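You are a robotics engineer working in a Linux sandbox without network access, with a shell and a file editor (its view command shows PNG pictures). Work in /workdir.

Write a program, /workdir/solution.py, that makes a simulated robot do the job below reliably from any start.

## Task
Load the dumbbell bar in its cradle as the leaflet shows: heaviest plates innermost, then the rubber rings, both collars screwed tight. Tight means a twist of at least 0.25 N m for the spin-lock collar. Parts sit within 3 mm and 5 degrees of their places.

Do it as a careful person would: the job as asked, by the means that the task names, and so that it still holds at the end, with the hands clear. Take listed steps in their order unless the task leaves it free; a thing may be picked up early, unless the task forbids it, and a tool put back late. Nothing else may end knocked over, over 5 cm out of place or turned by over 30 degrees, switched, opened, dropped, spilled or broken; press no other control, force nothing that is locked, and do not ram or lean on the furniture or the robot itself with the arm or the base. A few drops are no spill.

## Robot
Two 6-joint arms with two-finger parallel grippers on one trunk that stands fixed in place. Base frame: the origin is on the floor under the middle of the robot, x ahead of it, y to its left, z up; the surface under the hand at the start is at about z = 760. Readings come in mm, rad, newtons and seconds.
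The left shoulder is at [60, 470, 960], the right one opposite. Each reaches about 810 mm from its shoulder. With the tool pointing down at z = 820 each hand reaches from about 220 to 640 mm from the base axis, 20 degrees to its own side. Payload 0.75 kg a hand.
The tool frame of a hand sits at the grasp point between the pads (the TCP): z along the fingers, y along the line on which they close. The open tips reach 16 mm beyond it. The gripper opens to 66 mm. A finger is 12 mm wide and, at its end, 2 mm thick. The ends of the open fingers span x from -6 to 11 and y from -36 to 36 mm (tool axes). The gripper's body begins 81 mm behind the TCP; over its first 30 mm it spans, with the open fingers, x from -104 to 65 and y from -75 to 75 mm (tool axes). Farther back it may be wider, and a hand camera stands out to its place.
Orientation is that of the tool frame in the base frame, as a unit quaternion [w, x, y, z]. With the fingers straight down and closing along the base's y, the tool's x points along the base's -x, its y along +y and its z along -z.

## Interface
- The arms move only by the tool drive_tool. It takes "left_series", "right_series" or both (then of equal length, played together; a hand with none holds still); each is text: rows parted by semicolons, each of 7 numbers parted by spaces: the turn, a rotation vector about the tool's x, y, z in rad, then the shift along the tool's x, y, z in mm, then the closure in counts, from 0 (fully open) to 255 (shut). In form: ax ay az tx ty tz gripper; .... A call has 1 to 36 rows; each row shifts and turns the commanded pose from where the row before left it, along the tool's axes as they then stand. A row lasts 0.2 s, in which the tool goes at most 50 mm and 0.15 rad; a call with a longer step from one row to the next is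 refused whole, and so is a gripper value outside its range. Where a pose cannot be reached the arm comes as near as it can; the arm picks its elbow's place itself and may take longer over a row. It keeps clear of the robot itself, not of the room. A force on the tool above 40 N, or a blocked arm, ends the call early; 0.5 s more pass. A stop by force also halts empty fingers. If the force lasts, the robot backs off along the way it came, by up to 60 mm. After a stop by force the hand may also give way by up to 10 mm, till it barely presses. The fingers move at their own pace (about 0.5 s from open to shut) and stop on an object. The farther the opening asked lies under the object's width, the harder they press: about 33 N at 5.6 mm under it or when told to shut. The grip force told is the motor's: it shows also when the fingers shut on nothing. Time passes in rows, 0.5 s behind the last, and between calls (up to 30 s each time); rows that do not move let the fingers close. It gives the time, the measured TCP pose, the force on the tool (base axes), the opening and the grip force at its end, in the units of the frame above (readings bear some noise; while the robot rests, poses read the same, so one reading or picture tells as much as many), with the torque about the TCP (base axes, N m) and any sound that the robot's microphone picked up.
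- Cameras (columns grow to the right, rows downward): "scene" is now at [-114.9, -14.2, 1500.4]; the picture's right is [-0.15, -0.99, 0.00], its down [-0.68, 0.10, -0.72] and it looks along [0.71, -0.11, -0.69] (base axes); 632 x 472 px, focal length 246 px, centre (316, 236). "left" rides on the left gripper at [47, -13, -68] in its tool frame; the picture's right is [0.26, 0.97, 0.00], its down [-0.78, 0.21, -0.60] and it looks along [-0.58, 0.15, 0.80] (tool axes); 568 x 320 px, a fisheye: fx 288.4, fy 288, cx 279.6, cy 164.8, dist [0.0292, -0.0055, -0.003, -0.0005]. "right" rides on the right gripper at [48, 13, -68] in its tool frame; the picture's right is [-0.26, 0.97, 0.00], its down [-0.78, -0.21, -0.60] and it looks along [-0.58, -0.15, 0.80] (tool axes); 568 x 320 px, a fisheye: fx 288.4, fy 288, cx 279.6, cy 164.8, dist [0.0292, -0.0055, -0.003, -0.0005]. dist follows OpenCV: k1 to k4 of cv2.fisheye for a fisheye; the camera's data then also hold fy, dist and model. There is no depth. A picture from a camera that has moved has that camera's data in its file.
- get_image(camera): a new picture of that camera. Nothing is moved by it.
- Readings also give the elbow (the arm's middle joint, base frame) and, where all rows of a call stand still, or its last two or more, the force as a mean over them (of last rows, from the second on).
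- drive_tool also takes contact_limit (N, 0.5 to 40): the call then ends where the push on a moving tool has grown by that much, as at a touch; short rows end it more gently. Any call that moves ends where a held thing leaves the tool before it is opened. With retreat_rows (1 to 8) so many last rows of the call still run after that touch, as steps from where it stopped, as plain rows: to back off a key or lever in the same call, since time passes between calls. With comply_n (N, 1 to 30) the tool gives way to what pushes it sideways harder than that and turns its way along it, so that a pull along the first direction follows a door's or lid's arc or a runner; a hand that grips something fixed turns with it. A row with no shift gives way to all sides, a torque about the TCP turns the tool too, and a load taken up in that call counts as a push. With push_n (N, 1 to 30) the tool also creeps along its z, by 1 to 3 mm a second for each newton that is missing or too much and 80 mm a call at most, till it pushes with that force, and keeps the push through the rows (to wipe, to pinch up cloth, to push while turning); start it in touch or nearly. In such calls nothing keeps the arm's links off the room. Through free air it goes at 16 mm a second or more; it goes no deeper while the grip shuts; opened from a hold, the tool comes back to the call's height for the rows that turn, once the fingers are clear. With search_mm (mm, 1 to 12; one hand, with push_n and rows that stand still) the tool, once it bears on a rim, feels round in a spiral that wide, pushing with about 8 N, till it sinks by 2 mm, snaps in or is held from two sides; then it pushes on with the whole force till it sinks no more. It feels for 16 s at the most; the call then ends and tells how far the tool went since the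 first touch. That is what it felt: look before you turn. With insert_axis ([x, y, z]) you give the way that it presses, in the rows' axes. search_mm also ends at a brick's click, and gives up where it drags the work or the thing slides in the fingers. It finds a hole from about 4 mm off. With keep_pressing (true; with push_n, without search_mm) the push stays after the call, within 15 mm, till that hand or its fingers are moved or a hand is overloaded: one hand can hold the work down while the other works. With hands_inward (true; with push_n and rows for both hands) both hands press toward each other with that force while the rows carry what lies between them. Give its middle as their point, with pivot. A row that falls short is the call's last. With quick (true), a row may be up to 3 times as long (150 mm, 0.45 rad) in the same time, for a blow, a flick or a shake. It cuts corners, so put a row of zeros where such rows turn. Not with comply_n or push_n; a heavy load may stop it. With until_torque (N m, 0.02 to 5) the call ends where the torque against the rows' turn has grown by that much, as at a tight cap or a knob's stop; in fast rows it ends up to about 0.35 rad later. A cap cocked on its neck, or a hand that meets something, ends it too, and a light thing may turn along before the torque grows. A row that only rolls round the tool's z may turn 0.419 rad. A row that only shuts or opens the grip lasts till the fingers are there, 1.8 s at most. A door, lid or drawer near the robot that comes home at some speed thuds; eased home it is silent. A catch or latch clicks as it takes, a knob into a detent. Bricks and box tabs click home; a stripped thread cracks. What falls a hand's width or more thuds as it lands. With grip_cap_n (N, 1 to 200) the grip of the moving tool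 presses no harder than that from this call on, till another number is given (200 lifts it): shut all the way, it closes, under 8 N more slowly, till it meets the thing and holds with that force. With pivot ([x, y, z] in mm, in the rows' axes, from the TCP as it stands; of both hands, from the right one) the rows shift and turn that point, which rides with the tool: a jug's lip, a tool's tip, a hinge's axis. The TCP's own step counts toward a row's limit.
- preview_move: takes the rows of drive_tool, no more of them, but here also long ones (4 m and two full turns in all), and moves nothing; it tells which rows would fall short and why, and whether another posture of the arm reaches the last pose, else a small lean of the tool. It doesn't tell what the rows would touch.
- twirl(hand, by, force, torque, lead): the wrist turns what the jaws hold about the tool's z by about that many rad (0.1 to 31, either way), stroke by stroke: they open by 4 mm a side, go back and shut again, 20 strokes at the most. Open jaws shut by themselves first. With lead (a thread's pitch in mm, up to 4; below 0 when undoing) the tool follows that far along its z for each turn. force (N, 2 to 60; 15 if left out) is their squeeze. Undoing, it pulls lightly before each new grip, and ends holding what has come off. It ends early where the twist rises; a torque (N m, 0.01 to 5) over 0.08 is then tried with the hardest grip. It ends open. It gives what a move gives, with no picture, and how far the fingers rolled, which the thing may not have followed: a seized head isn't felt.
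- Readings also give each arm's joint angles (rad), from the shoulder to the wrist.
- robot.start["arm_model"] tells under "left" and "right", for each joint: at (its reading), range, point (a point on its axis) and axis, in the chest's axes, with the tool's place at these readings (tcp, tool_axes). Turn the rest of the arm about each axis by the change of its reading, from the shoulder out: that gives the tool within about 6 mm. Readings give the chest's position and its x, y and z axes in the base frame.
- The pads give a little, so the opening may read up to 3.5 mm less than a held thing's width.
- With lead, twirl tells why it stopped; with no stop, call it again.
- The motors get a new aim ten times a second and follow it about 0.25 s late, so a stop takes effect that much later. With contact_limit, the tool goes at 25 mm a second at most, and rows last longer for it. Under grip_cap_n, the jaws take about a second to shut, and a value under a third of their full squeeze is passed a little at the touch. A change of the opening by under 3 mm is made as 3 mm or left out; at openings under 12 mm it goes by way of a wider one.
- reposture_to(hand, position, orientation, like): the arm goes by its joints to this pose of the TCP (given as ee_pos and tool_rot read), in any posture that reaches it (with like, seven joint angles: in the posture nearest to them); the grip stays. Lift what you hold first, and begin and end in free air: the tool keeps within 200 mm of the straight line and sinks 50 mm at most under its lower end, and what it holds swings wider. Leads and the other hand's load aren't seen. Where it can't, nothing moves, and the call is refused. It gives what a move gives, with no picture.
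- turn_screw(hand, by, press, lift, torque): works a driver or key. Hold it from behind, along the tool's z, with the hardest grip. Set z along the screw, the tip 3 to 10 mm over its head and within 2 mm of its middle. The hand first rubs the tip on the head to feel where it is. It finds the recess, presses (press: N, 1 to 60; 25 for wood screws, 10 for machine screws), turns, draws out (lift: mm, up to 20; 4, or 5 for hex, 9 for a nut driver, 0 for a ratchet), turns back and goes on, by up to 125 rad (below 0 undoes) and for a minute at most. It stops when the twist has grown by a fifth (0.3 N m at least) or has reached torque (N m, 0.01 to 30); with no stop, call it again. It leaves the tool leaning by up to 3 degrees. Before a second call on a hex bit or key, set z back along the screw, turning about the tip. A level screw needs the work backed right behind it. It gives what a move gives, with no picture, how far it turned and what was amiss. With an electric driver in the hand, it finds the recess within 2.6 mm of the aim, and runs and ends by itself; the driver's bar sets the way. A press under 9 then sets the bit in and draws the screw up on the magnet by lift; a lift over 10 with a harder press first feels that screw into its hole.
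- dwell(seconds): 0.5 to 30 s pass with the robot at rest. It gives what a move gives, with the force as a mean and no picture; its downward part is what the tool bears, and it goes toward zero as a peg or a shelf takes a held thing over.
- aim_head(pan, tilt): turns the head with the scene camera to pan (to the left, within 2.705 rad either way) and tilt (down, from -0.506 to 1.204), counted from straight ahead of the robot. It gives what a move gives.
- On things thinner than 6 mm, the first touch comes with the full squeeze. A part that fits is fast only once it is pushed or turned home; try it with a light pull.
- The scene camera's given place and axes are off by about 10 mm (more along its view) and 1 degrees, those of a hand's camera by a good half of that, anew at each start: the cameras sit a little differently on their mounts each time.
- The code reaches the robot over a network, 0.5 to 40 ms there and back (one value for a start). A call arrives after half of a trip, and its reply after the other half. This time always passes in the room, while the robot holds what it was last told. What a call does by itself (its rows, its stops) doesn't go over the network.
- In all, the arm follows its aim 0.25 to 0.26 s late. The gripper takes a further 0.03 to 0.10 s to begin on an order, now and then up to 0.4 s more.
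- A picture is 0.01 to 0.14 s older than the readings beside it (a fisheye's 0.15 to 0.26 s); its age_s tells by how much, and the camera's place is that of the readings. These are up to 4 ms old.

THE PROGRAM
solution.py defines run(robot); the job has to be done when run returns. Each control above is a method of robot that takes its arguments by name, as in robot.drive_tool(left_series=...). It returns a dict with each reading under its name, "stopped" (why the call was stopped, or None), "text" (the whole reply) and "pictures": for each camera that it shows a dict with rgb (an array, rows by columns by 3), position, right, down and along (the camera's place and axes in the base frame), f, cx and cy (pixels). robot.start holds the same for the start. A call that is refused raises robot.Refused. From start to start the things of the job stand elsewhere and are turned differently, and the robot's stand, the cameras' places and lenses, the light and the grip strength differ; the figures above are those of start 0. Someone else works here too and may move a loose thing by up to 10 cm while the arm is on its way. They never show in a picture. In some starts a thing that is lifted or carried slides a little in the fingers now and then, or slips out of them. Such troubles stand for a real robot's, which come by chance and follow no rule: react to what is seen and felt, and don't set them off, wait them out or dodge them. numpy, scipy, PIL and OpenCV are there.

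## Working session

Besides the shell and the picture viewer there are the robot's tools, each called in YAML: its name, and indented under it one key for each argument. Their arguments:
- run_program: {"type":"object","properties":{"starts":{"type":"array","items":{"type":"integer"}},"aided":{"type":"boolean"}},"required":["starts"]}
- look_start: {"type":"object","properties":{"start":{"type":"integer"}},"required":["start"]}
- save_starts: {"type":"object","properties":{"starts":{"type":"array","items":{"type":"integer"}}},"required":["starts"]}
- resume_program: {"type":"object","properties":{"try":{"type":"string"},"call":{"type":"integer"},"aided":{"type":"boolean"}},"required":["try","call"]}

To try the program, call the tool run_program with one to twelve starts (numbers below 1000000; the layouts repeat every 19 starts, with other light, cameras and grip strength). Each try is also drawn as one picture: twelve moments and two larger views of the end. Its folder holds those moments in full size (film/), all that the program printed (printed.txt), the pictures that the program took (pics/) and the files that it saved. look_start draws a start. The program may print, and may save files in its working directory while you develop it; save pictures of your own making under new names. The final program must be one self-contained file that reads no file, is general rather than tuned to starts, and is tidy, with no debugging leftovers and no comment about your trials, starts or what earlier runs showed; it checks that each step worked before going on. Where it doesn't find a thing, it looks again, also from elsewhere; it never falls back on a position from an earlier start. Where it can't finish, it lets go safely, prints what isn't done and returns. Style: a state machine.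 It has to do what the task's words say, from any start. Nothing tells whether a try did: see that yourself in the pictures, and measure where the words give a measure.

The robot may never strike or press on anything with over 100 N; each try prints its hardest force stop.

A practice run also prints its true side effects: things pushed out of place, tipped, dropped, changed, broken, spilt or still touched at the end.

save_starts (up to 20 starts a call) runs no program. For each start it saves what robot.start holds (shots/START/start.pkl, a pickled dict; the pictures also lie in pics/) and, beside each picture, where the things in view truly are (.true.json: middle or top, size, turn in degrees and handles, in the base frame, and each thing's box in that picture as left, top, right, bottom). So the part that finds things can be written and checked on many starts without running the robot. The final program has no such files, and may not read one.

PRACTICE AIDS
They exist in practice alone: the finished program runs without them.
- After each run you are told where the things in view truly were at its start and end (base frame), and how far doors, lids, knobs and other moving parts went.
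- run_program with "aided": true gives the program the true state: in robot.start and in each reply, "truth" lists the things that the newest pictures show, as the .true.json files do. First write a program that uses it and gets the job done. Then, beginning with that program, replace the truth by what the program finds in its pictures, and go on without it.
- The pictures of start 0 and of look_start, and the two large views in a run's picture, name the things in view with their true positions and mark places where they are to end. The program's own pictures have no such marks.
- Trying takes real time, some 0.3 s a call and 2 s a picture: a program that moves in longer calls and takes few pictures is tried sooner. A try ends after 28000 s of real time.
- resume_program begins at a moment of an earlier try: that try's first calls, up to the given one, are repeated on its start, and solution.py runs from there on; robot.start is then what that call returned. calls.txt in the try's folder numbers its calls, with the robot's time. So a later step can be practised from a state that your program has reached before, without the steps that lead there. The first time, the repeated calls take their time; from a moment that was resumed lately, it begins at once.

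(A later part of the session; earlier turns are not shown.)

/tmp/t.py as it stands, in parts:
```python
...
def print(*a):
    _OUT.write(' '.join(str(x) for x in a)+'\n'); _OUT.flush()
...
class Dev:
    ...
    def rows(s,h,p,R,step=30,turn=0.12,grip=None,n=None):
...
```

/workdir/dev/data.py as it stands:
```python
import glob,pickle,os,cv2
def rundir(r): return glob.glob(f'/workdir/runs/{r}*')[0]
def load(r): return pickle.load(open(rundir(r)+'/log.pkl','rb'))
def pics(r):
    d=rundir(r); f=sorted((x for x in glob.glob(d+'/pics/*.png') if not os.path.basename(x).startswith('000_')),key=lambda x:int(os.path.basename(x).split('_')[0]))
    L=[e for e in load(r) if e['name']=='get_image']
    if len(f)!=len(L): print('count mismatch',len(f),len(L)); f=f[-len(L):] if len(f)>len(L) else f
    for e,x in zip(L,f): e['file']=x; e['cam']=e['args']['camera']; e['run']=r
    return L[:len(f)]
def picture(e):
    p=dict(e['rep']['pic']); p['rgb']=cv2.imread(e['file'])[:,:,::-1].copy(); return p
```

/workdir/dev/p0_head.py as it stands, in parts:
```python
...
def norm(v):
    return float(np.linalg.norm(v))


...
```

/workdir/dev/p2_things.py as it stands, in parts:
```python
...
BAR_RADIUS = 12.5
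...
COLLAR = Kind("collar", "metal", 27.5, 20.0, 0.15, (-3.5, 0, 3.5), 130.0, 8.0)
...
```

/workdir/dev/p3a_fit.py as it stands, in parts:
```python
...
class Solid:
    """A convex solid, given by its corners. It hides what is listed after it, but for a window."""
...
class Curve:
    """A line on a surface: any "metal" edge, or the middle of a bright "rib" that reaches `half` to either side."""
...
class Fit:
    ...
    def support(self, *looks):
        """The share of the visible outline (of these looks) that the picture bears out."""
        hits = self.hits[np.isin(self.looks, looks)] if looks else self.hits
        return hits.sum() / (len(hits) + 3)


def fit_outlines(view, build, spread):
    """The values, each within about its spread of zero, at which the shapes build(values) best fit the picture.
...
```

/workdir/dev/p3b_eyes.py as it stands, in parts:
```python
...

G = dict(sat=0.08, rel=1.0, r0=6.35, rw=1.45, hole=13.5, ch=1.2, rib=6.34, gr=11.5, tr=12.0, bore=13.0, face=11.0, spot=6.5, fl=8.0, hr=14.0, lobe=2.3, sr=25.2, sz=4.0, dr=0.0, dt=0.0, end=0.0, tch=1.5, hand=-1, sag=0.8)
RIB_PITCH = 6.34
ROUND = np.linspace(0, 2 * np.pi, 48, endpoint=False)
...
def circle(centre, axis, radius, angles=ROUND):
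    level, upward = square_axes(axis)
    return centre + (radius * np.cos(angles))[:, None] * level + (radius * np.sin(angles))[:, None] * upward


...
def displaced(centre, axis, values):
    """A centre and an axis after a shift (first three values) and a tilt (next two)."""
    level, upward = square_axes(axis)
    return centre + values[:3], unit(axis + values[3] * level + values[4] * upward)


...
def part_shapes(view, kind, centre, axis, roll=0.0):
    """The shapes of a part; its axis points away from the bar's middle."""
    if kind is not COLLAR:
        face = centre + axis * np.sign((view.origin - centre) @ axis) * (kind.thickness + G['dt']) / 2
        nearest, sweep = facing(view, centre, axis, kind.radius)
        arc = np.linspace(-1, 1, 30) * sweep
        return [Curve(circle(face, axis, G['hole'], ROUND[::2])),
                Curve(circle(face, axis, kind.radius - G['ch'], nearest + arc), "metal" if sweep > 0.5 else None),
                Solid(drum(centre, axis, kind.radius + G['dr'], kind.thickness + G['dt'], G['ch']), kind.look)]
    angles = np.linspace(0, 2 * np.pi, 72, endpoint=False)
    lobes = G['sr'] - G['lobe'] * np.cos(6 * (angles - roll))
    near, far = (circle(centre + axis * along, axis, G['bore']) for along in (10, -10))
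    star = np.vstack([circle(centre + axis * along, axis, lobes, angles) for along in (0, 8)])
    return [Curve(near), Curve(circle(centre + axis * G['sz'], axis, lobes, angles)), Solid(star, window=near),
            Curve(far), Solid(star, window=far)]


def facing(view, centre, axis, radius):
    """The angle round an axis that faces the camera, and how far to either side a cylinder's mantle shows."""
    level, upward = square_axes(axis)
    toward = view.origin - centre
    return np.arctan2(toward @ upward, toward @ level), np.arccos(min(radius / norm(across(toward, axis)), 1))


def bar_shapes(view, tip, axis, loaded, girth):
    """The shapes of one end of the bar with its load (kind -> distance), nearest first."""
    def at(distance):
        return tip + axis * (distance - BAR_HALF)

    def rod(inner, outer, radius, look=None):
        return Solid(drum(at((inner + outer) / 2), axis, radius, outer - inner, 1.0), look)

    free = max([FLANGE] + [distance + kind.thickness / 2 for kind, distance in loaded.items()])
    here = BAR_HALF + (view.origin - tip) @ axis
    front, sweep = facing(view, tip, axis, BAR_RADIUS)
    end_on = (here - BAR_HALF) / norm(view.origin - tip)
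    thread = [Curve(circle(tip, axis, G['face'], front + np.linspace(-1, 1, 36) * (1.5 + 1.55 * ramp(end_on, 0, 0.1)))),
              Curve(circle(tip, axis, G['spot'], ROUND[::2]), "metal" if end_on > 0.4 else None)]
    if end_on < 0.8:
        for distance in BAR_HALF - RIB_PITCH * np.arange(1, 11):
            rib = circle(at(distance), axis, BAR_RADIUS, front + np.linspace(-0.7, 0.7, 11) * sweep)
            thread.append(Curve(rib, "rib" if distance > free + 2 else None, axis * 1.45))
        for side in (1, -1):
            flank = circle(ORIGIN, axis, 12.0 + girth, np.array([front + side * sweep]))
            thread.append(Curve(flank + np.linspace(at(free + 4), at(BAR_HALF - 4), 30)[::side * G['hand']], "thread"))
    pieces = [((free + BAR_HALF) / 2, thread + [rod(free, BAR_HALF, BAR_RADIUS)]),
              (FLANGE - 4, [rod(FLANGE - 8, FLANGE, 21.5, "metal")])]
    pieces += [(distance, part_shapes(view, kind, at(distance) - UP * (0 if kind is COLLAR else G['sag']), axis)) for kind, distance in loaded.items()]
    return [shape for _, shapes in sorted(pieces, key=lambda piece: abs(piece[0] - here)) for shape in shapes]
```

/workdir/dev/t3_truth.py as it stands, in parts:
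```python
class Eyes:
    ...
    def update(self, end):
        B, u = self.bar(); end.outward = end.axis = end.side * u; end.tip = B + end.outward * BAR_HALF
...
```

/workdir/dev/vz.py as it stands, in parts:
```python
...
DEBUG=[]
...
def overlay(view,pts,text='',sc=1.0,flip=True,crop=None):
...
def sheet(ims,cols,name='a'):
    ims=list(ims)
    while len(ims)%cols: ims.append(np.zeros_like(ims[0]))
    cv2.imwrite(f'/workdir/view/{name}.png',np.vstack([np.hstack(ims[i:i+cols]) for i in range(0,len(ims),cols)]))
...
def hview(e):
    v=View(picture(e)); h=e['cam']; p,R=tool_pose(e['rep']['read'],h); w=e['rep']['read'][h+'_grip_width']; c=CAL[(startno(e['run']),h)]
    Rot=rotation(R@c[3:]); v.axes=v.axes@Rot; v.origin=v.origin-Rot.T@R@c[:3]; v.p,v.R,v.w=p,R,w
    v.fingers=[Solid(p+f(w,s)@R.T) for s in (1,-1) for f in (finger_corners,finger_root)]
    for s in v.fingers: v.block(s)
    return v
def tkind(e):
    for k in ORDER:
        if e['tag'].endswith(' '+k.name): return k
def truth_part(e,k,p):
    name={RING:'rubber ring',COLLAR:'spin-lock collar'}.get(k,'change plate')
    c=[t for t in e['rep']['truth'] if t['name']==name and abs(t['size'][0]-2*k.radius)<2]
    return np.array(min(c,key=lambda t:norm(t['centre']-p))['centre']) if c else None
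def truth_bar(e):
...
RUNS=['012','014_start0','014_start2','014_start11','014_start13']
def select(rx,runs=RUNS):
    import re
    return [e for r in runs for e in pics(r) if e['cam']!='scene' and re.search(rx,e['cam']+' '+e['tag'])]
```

View /workdir/view/a.png

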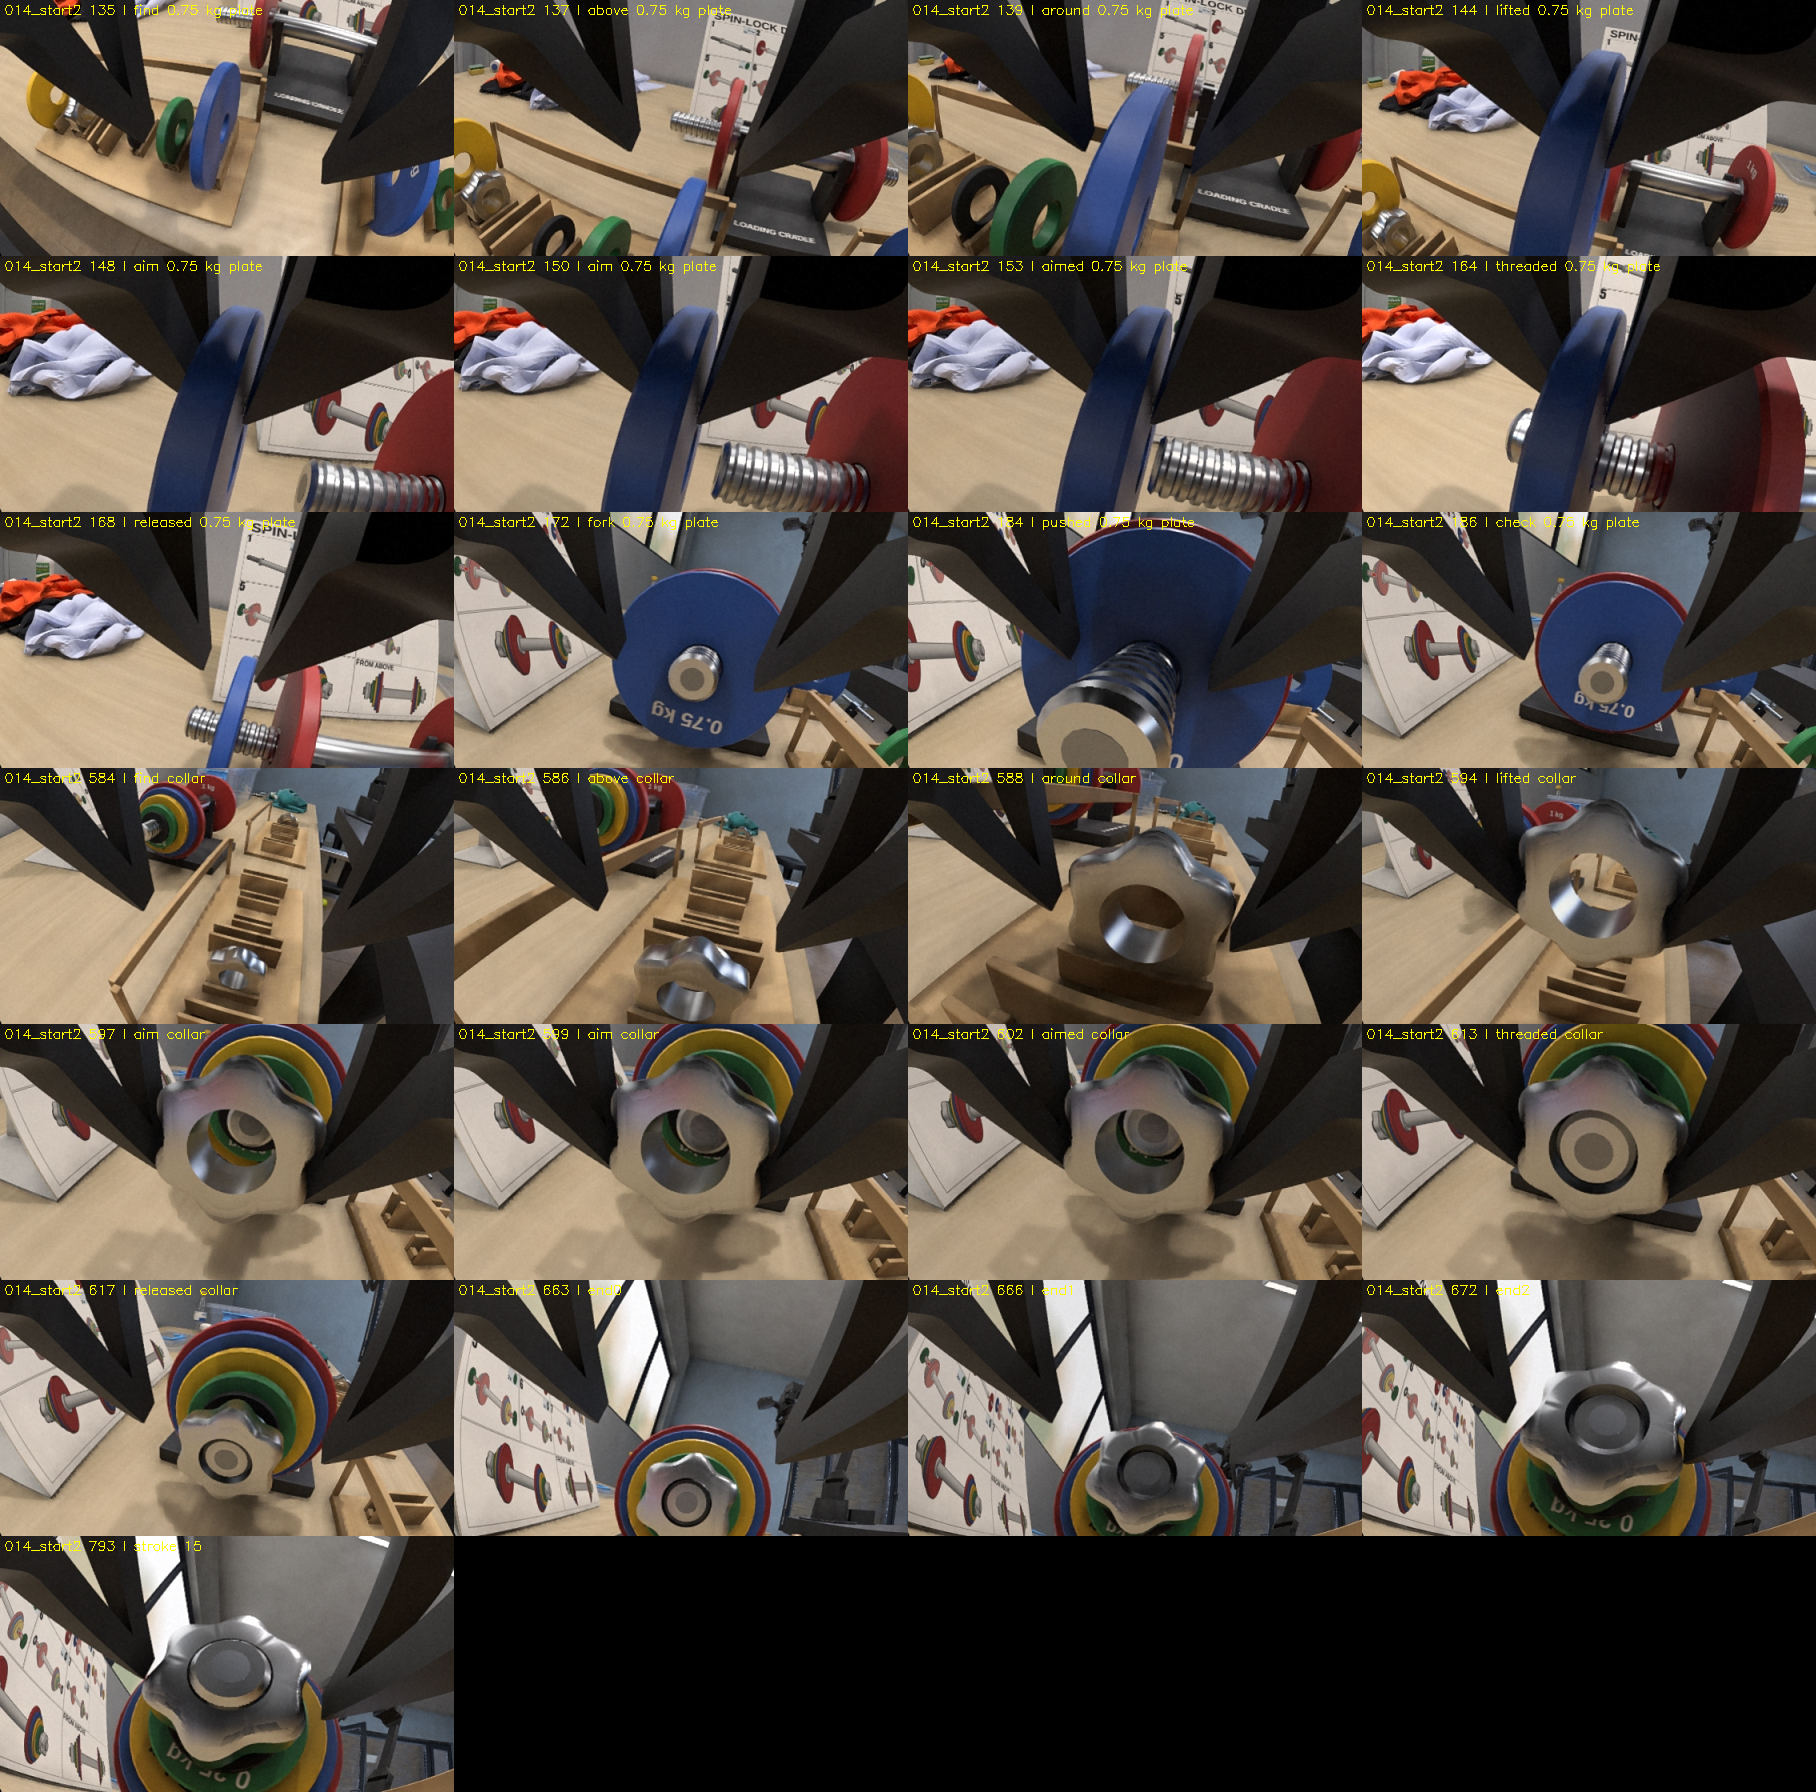

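```bash
cd /workdir/dev; sed -i 's/hand=-1/hand=1/' p3b_eyes.py; cat > x7.py <<'E'
from x4 import *
ims=[]; rows=[]
def with_G(keys,x,fn):
    old={k:G[k] for k in keys}
    for k,d in zip(keys,x): G[k]=old[k]+d
    try: return fn()
    finally: G.update(old)
keys=['face','spot']
for e in select(' (fork|check) ',['014_start2','014_start0','014_start11']):
    v=hview(e); k=tkind(e); tb=truth_bar(e)
    if tb is None: continue
    tip,u,loaded=tb
    def b(x):
        t,a=displaced(tip,u,x); return with_G(keys,x[6:8],lambda:bar_shapes(v,t,a,{k:d+s for (k,d),s in zip(loaded.items(),x[8:])},x[5]))
    f=fit_outlines(v,b,[6,6,6,.04,.04,.3,.7,.7]+[2]*len(loaded)); P=np.vstack(DEBUG)
    print(e['run'][9:],e['cam'][0],e['tag'][:12],f.values[:6]*[1,1,1,57,57,1],np.round(f.values[6:8],2).tolist(),f.values[8:],f.doubt[8:],' '.join(f'{f.support(l):.2f}' for l in('metal','red','blue','yellow','green','black')))
    rows.append(f.values[6:8])
    if e['run']=='014_start0' and e['tag'].startswith('fork') and e['cam']=='left':
        im=overlay(v,[P[f.hits]],e['tag'],sc=1.6,flip=False)
        for p in P[~f.hits]: cv2.circle(im,tuple(((p+.5)*1.6-.5).round().astype(int)),0,(255,255,255),-1)
        ims.append(im[::-1,::-1][:,200:750])
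print(np.median(rows,0))
sheet(ims[:6],3)
E
python3 x7.py
```

```text
2 l fork 1 kg pl [-4.7  1.5 -3.4 -0.   2.   0. ] [1.21, -0.64] [-0.] [1.7] 0.83 0.95 0.00 0.00 0.00 0.00
2 l check 1 kg p [-4.7  1.6 -3.5  0.6  2.   0. ] [1.21, -0.64] [-0.1] [1.7] 0.95 0.98 0.00 0.00 0.00 0.00
2 r fork 1 kg pl [-2.9  1.8 -2.7 -0.3  1.3  0. ] [1.22, -0.63] [-0.2] [1.7] 0.92 0.96 0.00 0.00 0.00 0.00
2 r check 1 kg p [-3.4  1.7 -2.5  0.2  1.4  0. ] [1.2, -0.66] [-0.5] [1.7] 0.95 0.97 0.00 0.00 0.00 0.00
2 l fork 0.75 kg [-2.9 -0.9 -5.2  0.7  1.3  0. ] [-0.28, -0.51] [1.9 1.3] [1.6 1.3] 0.79 0.32 0.96 0.00 0.00 0.00
2 l check 0.75 k [-3.5  2.3 -2.8  0.8  1.9  0. ] [1.13, -0.64] [-1.5 -0.2] [1.2 1.3] 0.92 0.96 0.97 0.00 0.00 0.00
2 r fork 0.75 kg [-3.2  0.8 -2.3 -0.7  1.7  0. ] [1.13, -0.72] [-1.  -1.8] [1.5 1.5] 0.94 0.90 0.97 0.00 0.00 0.00
2 r check 0.75 k [-3.3  1.2 -2.1  0.4  1.2  0. ] [1.16, -0.73] [-1.9  0.1] [1.3 1.4] 0.94 0.95 0.97 0.00 0.00 0.00
2 l fork 0.5 kg  [-2.9  2.7 -3.2  0.6  1.6  0. ] [-0.69, -0.68] [-2.9  0.8 -0.7] [1.  1.1 0.8] 0.76 0.95 0.93 0.98 0.00 0.00
2 l check 0.5 kg [-3.3  2.7 -3.   0.9  1.8  0. ] [1.09, -0.69] [-1.4 -0.2  0.1] [0.9 1.  1. ] 0.92 0.95 0.97 0.96 0.00 0.00
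2 r fork 0.5 kg  [-3.  -0.6 -1.5 -0.   2.1  0. ] [1.01, -0.76] [-0.5  3.  -1.9] [1.1 1.2 0.9] 0.83 0.93 0.94 0.97 0.00 0.00
2 r check 0.5 kg [-3.4  0.6 -2.1  0.3  1.2  0. ] [1.13, -0.72] [-2.6 -0.2  0.1] [1.  1.1 1. ] 0.92 0.95 0.97 0.97 0.00 0.00
2 l fork 0.25 kg [-3.6  1.9 -3.3  1.   1.8  0. ] [1.12, -0.65] [-1.   0.7  0.9  0.9] [0.7 0.6 0.8 0.5] 0.89 0.95 0.96 0.94 0.95 0.00
2 l check 0.25 k [-3.8  2.9 -3.   0.8  1.8  0. ] [1.23, -0.74] [-2.2 -0.7 -0.4 -0.6] [0.8 0.8 0.8 0.7] 0.87 0.96 0.98 0.97 0.97 0.00
2 r fork 0.25 kg [-2.7  1.7 -3.   0.3  0.8  0. ] [1.23, -0.64] [-1.7  1.4  1.8  1.2] [0.9 0.7 0.9 0.6] 0.91 0.95 0.94 0.94 0.97 0.00
2 r check 0.25 k [-3.4  1.8 -2.7  0.2  0.9  0. ] [1.25, -0.67] [-1.8  1.   1.4  0.7] [0.9 0.8 0.8 0.7] 0.96 0.95 0.97 0.97 0.97 0.00
2 l fork rubber  [-3.2  2.8 -2.8  0.9  1.9  0. ] [1.1, -0.72] [-1.9 -0.8 -0.  -1.2  1.1] [0.7 0.6 0.6 0.7 0.5] 0.93 0.93 0.96 0.97 0.95 0.84
2 l check rubber [-3.7  2.9 -2.8  0.9  2.   0. ] [1.02, -0.73] [-2.4 -0.8 -0.3 -0.7  0.8] [0.7 0.7 0.7 0.7 0.7] 0.95 0.92 0.96 0.97 0.97 0.90
2 r fork rubber  [-2.9  0.8 -2.   0.4  1.3  0. ] [1.25, -0.69] [-2.1 -0.5  0.4 -0.4  0.7] [0.8 0.7 0.7 0.8 0.5] 0.96 0.94 0.97 0.97 0.94 0.80
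2 r check rubber [-3.4  0.4 -1.8  0.2  1.3  0. ] [1.17, -0.73] [-2.8 -0.5  0.  -0.6 -0.2] [0.9 0.8 0.8 0.7 0.7] 0.95 0.94 0.96 0.97 0.96 0.73
0 l fork 1 kg pl [-4.6 -2.9 -4.5  1.9  2.2  0. ] [1.31, -0.64] [-0.8] [1.6] 0.90 0.97 0.00 0.00 0.00 0.00
0 l check 1 kg p [-5.4 -2.5 -4.5  2.2  2.2  0. ] [1.44, -0.7] [-1.] [1.7] 0.92 0.97 0.00 0.00 0.00 0.00
0 r fork 1 kg pl [-5.7  2.3 -3.  -1.3  2.1  0. ] [1.06, -0.71] [-0.6] [1.7] 0.94 0.98 0.00 0.00 0.00 0.00
0 r check 1 kg p [-6.3  1.8 -3.1 -1.2  2.2  0. ] [1.05, -0.66] [-0.5] [1.7] 0.92 0.98 0.00 0.00 0.00 0.00
0 l fork 0.75 kg [-3.8 -2.3 -3.5  1.9  2.8  0. ] [1.09, -0.48] [ 0.2 -1.7] [1.7 1.2] 0.76 0.89 0.89 0.00 0.00 0.00
0 l check 0.75 k [-4.2 -2.1 -4.   2.4  1.9  0. ] [1.24, -0.71] [-2.2 -0.3] [1.2 1.3] 0.86 0.95 0.97 0.00 0.00 0.00
0 r fork 0.75 kg [-5.4  2.8 -4.2 -1.   2.3  0. ] [1.13, -0.67] [ 0.7 -1. ] [1.8 1.5] 0.92 0.57 0.97 0.00 0.00 0.00
11 l fork 1 kg pl [-4.6 -0.4 -5.4 -0.8  2.5  0. ] [1.21, -0.67] [-0.3] [1.7] 0.89 0.98 0.00 0.00 0.00 0.00
11 l check 1 kg p [-4.6 -0.4 -5.2 -0.7  2.4  0. ] [1.2, -0.68] [-0.5] [1.7] 0.87 0.96 0.00 0.00 0.00 0.00
11 r fork 1 kg pl [-4.3  4.5 -5.7 -0.3  0.4  0. ] [-0.26, -0.55] [1.3] [1.1] 0.83 0.97 0.00 0.00 0.00 0.00
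11 r check 1 kg p [-4.5  1.9 -4.1  0.8  2.6  0. ] [1.24, -0.69] [-0.2] [1.7] 0.90 0.96 0.00 0.00 0.00 0.00
11 l fork 0.75 kg [-2.8 -3.  -6.7 -0.3  2.3  0. ] [1.39, -0.54] [0. 1.] [2.  1.5] 0.90 0.00 0.94 0.00 0.00 0.00
11 l check 0.75 k [-3.4 -0.1 -5.  -0.6  2.3  0. ] [1.17, -0.7] [-1.4  0.1] [1.3 1.3] 0.89 0.95 0.98 0.00 0.00 0.00
[ 1.2 -0.7]
```

View /workdir/view/a.png

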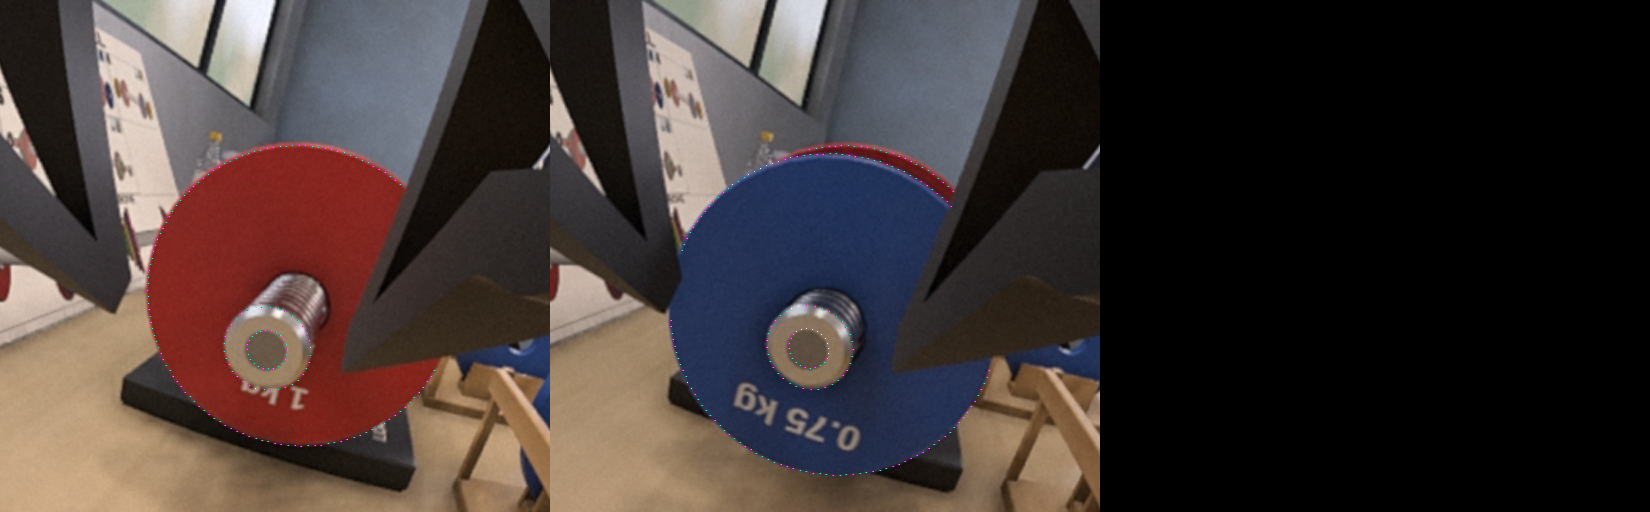

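```bash
cd /workdir; python3 - <<'E'
import sys; sys.path.insert(0,'dev')
from data import *
import numpy as np
P=pics('014_start2')
def c(i,box,sc): 
    im=cv2.imread(P[i]['file'])[::-1,::-1]; return cv2.resize(im[box[1]:box[1]+280,box[0]:box[0]+280],None,fx=sc,fy=sc,interpolation=cv2.INTER_CUBIC)
ims=[c(42,(130,40),2),c(135,(170,0),2),c(134,(160,30),2),c(139,(160,0),2),c(153,(170,40),2),c(159,(150,40),2)]
cv2.imwrite('view/a.png',np.vstack([np.hstack(ims[:3]),np.hstack(ims[3:])]))
E
```

```text
(no output)
```

View /workdir/view/a.png

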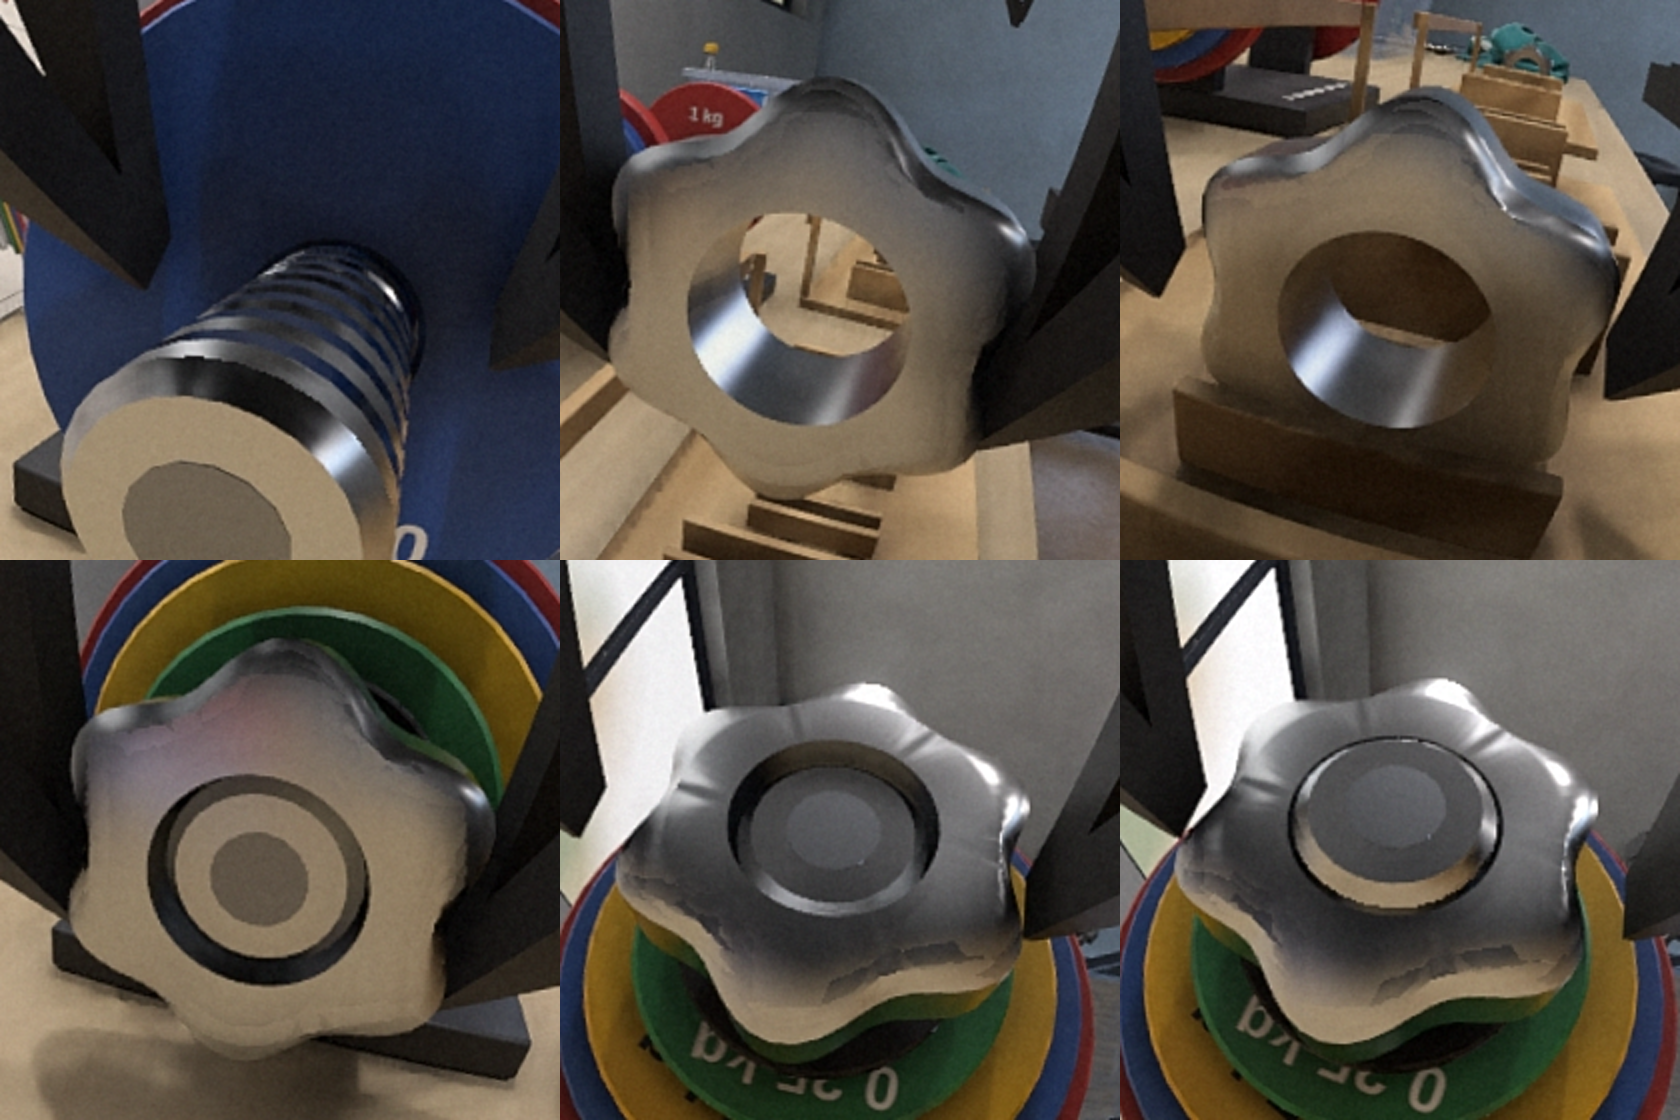

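```bash
cd /workdir/dev; python3 - <<'E'
s=open('p3b_eyes.py').read()
old=s[s.index("    angles = np.linspace(0, 2 * np.pi, 72"):s.index("def facing(")]
new='''    angles = np.linspace(0, 2 * np.pi, 84, endpoint=False)
    star = circle(centre, axis, G['sr'] - G['lobe'] * np.cos(6 * (angles - roll)), angles)
    sides = np.cross(axis, np.roll(star, -1, axis=0) - np.roll(star, 1, axis=0))
    rays = view.origin - star
    shown = (sides * rays).sum(axis=1) / np.linalg.norm(sides, axis=1) / np.linalg.norm(rays, axis=1)
    star = star + axis * (G['sz'] - G['sh'] * np.tanh(shown * 8))[:, None]
    near, far = (circle(centre + axis * along, axis, G['bore']) for along in (10, G['far']))
    return [Curve(near), Curve(star), Solid(star, window=near), Curve(far), Solid(star, window=far)]


'''
s=s.replace(old,new).replace("face=11.0, spot=6.5","face=10.5, spot=5.8, sh=4.0, far=-10.0")
s=s.replace('''              Curve(circle(tip, axis, G['spot'], ROUND[::2]), "metal" if end_on > 0.4 else None)]''','''              Curve(circle(tip, axis, G['spot'], ROUND[::2]), "metal" if end_on > 0.4 else None),
              Curve(circle(tip - axis * 2, axis, BAR_RADIUS), "metal" if end_on > 0.8 else None)]''')
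open('p3b_eyes.py','w').write(s)
E
cat >> vz.py <<'E'
def with_G(keys,x,fn):
    old={k:G[k] for k in keys}
    for k,d in zip(keys,x): G[k]=old[k]+d
    try: return fn()
    finally: G.update(old)
def show(v,f,text='',sc=1.5,box=None,P=None,hits=None):
    P=np.vstack(DEBUG) if P is None else P; hits=f.hits if hits is None else hits
    im=overlay(v,[P[hits]],'',sc=sc,flip=False)
    for p in P[~hits]: cv2.circle(im,tuple(((p+.5)*sc-.5).round().astype(int)),1,(255,255,255),-1)
    if v.lens is not None: im=im[::-1,::-1]
    if box: im=im[:,int(box[0]*sc):int(box[1]*sc)]
    im=im.copy(); cv2.putText(im,text,(3,12),0,0.45,(0,255,255),1); return im
E
cat > x8.py <<'E'
from vz import *
ims=[]; rows=[]
keys=['sr','lobe','sz','sh','far']
import glob
print([r for r in RUNS if any('collar' in e['tag'] for e in pics(r))])
for e in select(' (find|above|around|lifted|aim|aimed) collar'):
    v=hview(e); side=1 if e['cam']=='left' else -1; c=truth_part(e,COLLAR,v.p); u=np.array([0,side,0.])
    def b(x):
        t,a=displaced(c,u,x); return with_G(keys,x[6:],lambda:part_shapes(v,COLLAR,t,a,x[5]))
    f=fit_outlines(v,b,[6,6,6,.05,.05,.05,.5,.4,1,1,.5])
    print(e['run'][4:],e['cam'][0],e['tag'][:12],f.values[:6]*[1,1,1,57,57,57],np.round(f.values[6:],2).tolist(),f.doubt[:6]*[1,1,1,57,57,57],f'{f.support():.2f}', v.R.T@(c+f.values[:3]-v.p))
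    rows.append(f.values[6:])
    if e['tag'][:4]!='aim ': ims.append(show(v,f,e['tag'],1.2,(130,460)))
print(np.median(rows,0).round(2).tolist())
sheet(ims[:20],5)
E
python3 x8.py
```

```text
['014_start2']
start2 l find collar [-1.8  5.7  0.6 -1.3  0.6 -1.4] [0.21, 0.14, -1.65, 0.59, 0.0] [0.3 1.5 2.2 0.9 1.  1.1] 0.87 [-15.1  -0.6 138.7]
start2 l above collar [-2.6  3.5 -0.7 -2.3  0.8  0.8] [0.08, -0.01, -1.86, 0.92, 0.14] [0.1 0.6 0.7 0.7 0.6 0.6] 0.89 [19.1 -7.2 51.7]
start2 l around colla [-4.   2.9 -0.7 -2.   0.9  1.2] [0.03, 0.0, -1.05, 0.81, 0.0] [0.1 0.3 0.2 0.4 0.5 0.4] 0.82 [ 4.4 -4.   8.4]
start2 l lifted colla [-3.3  2.7 -2.2 -2.5  0.4  1. ] [0.13, 0.03, -0.4, 0.05, 0.11] [0.1 0.3 0.2 0.4 0.6 0.4] 0.91 [-1.4 -1.4  2.9]
start2 l aim collar [-2.4  1.4 -2.   1.2  1.   1.1] [0.14, -0.01, -0.44, 0.17, 0.07] [0.1 0.3 0.2 0.4 0.6 0.4] 0.92 [-1.1 -1.5  2.9]
start2 l aim collar [-2.   1.9 -1.7  1.1  1.2  1.2] [0.28, 0.15, -0.43, -0.08, 0.16] [0.1 0.3 0.2 0.4 0.6 0.4] 0.92 [-1.2 -1.4  2.6]
start2 l aimed collar [-2.4  1.7 -1.6  0.7  1.2  0.9] [0.2, 0.05, -0.48, 0.14, 0.12] [0.1 0.3 0.2 0.4 0.6 0.4] 0.92 [-1.2 -1.5  3. ]
start2 r find collar [-2.1 -3.4  0.8  1.7  0.7  1.2] [0.14, -0.09, -1.75, 0.96, 0.0] [0.2 1.7 2.4 1.  1.1 1.2] 0.85 [-20.3   0.8 143.6]
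start2 r above collar [-2.4  2.  -0.2  1.6  0.1  2. ] [-0.01, 0.14, -1.77, 0.88, 0.16] [0.1 0.7 0.8 0.6 0.7 0.6] 0.79 [13.7 -0.9 48.6]
start2 r around colla [-0.7  2.8  0.3  1.  -0.9  2. ] [0.05, 0.05, -1.18, 0.45, 0.03] [0.1 0.5 0.3 0.5 0.7 0.5] 0.81 [-4.1  0.1 12.9]
start2 r lifted colla [-0.7  0.8 -1.7  0.1  0.6  1.6] [0.07, -0.03, -0.82, 0.37, 0.05] [0.1 0.5 0.3 0.5 0.7 0.5] 0.88 [-6.8 -0.9  4.7]
start2 r aim collar [-0.8  0.2 -2.8  0.4 -0.6  1.3] [0.18, 0.06, -1.02, 0.68, 0.08] [0.1 0.5 0.3 0.5 0.7 0.5] 0.92 [-7.2 -1.   4.6]
start2 r aim collar [-0.8  0.6 -2.5  0.1 -0.6  2. ] [0.2, 0.09, -0.99, 0.72, 0.05] [0.1 0.5 0.3 0.5 0.7 0.5] 0.95 [-7.1 -0.7  4.5]
start2 r aimed collar [-1.3 -0.4 -3.2 -0.1 -0.3  2.1] [0.18, 0.1, -0.92, 0.76, 0.07] [0.1 0.5 0.3 0.5 0.7 0.5] 0.96 [-7.2 -1.   4.6]
[0.14, 0.05, -1.01, 0.63, 0.07]
```

View /workdir/view/a.png

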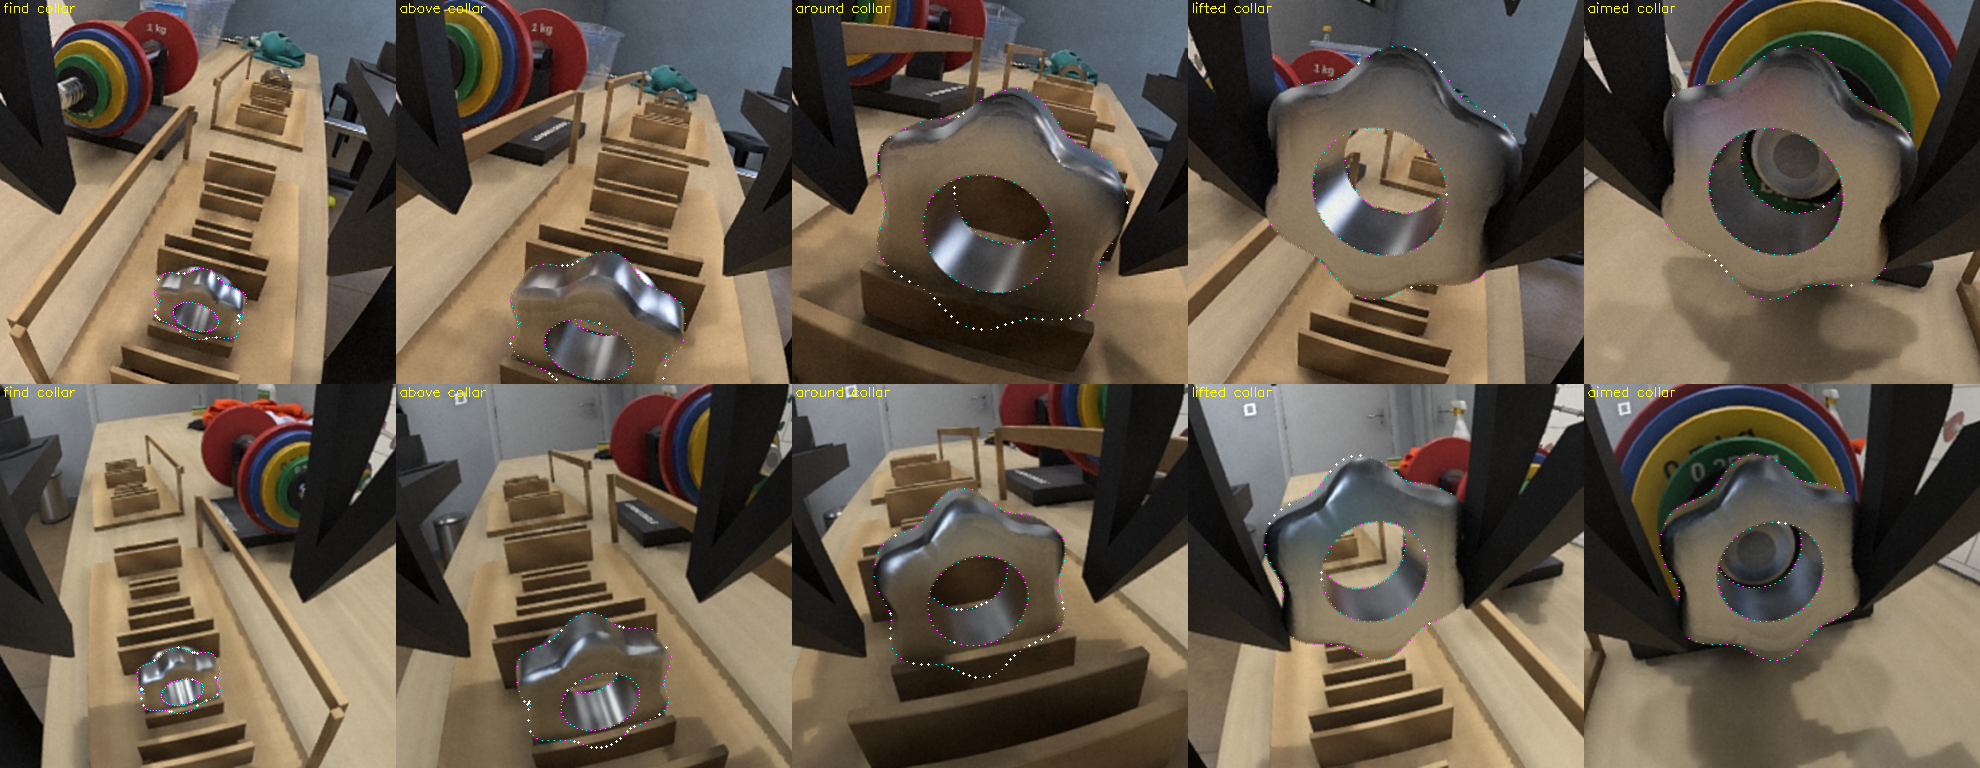

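```bash
cd /workdir/dev; sed -i 's/sh=4.0/sh=4.6/; s/lobe=2.3, sr=25.2, sz=4.0/lobe=2.35, sr=25.3, sz=3.0/' p3b_eyes.py; cd ..; python3 - <<'E'
import sys; sys.path.insert(0,'dev')
from data import *
import numpy as np
ims=[]
for r,ii in (('014_start2',(7,8,19,20,32,15)),('014_start11',(7,20,19))):
  P=pics(r)
  for i in ii: ims.append(cv2.resize(cv2.imread(P[i]['file'])[::-1,::-1],None,fx=1.15,fy=1.15,interpolation=cv2.INTER_CUBIC))
cv2.imwrite('view/a.png',np.vstack([np.hstack(ims[i:i+3]) for i in (0,3,6)]))
E
```

```text
(no output)
```

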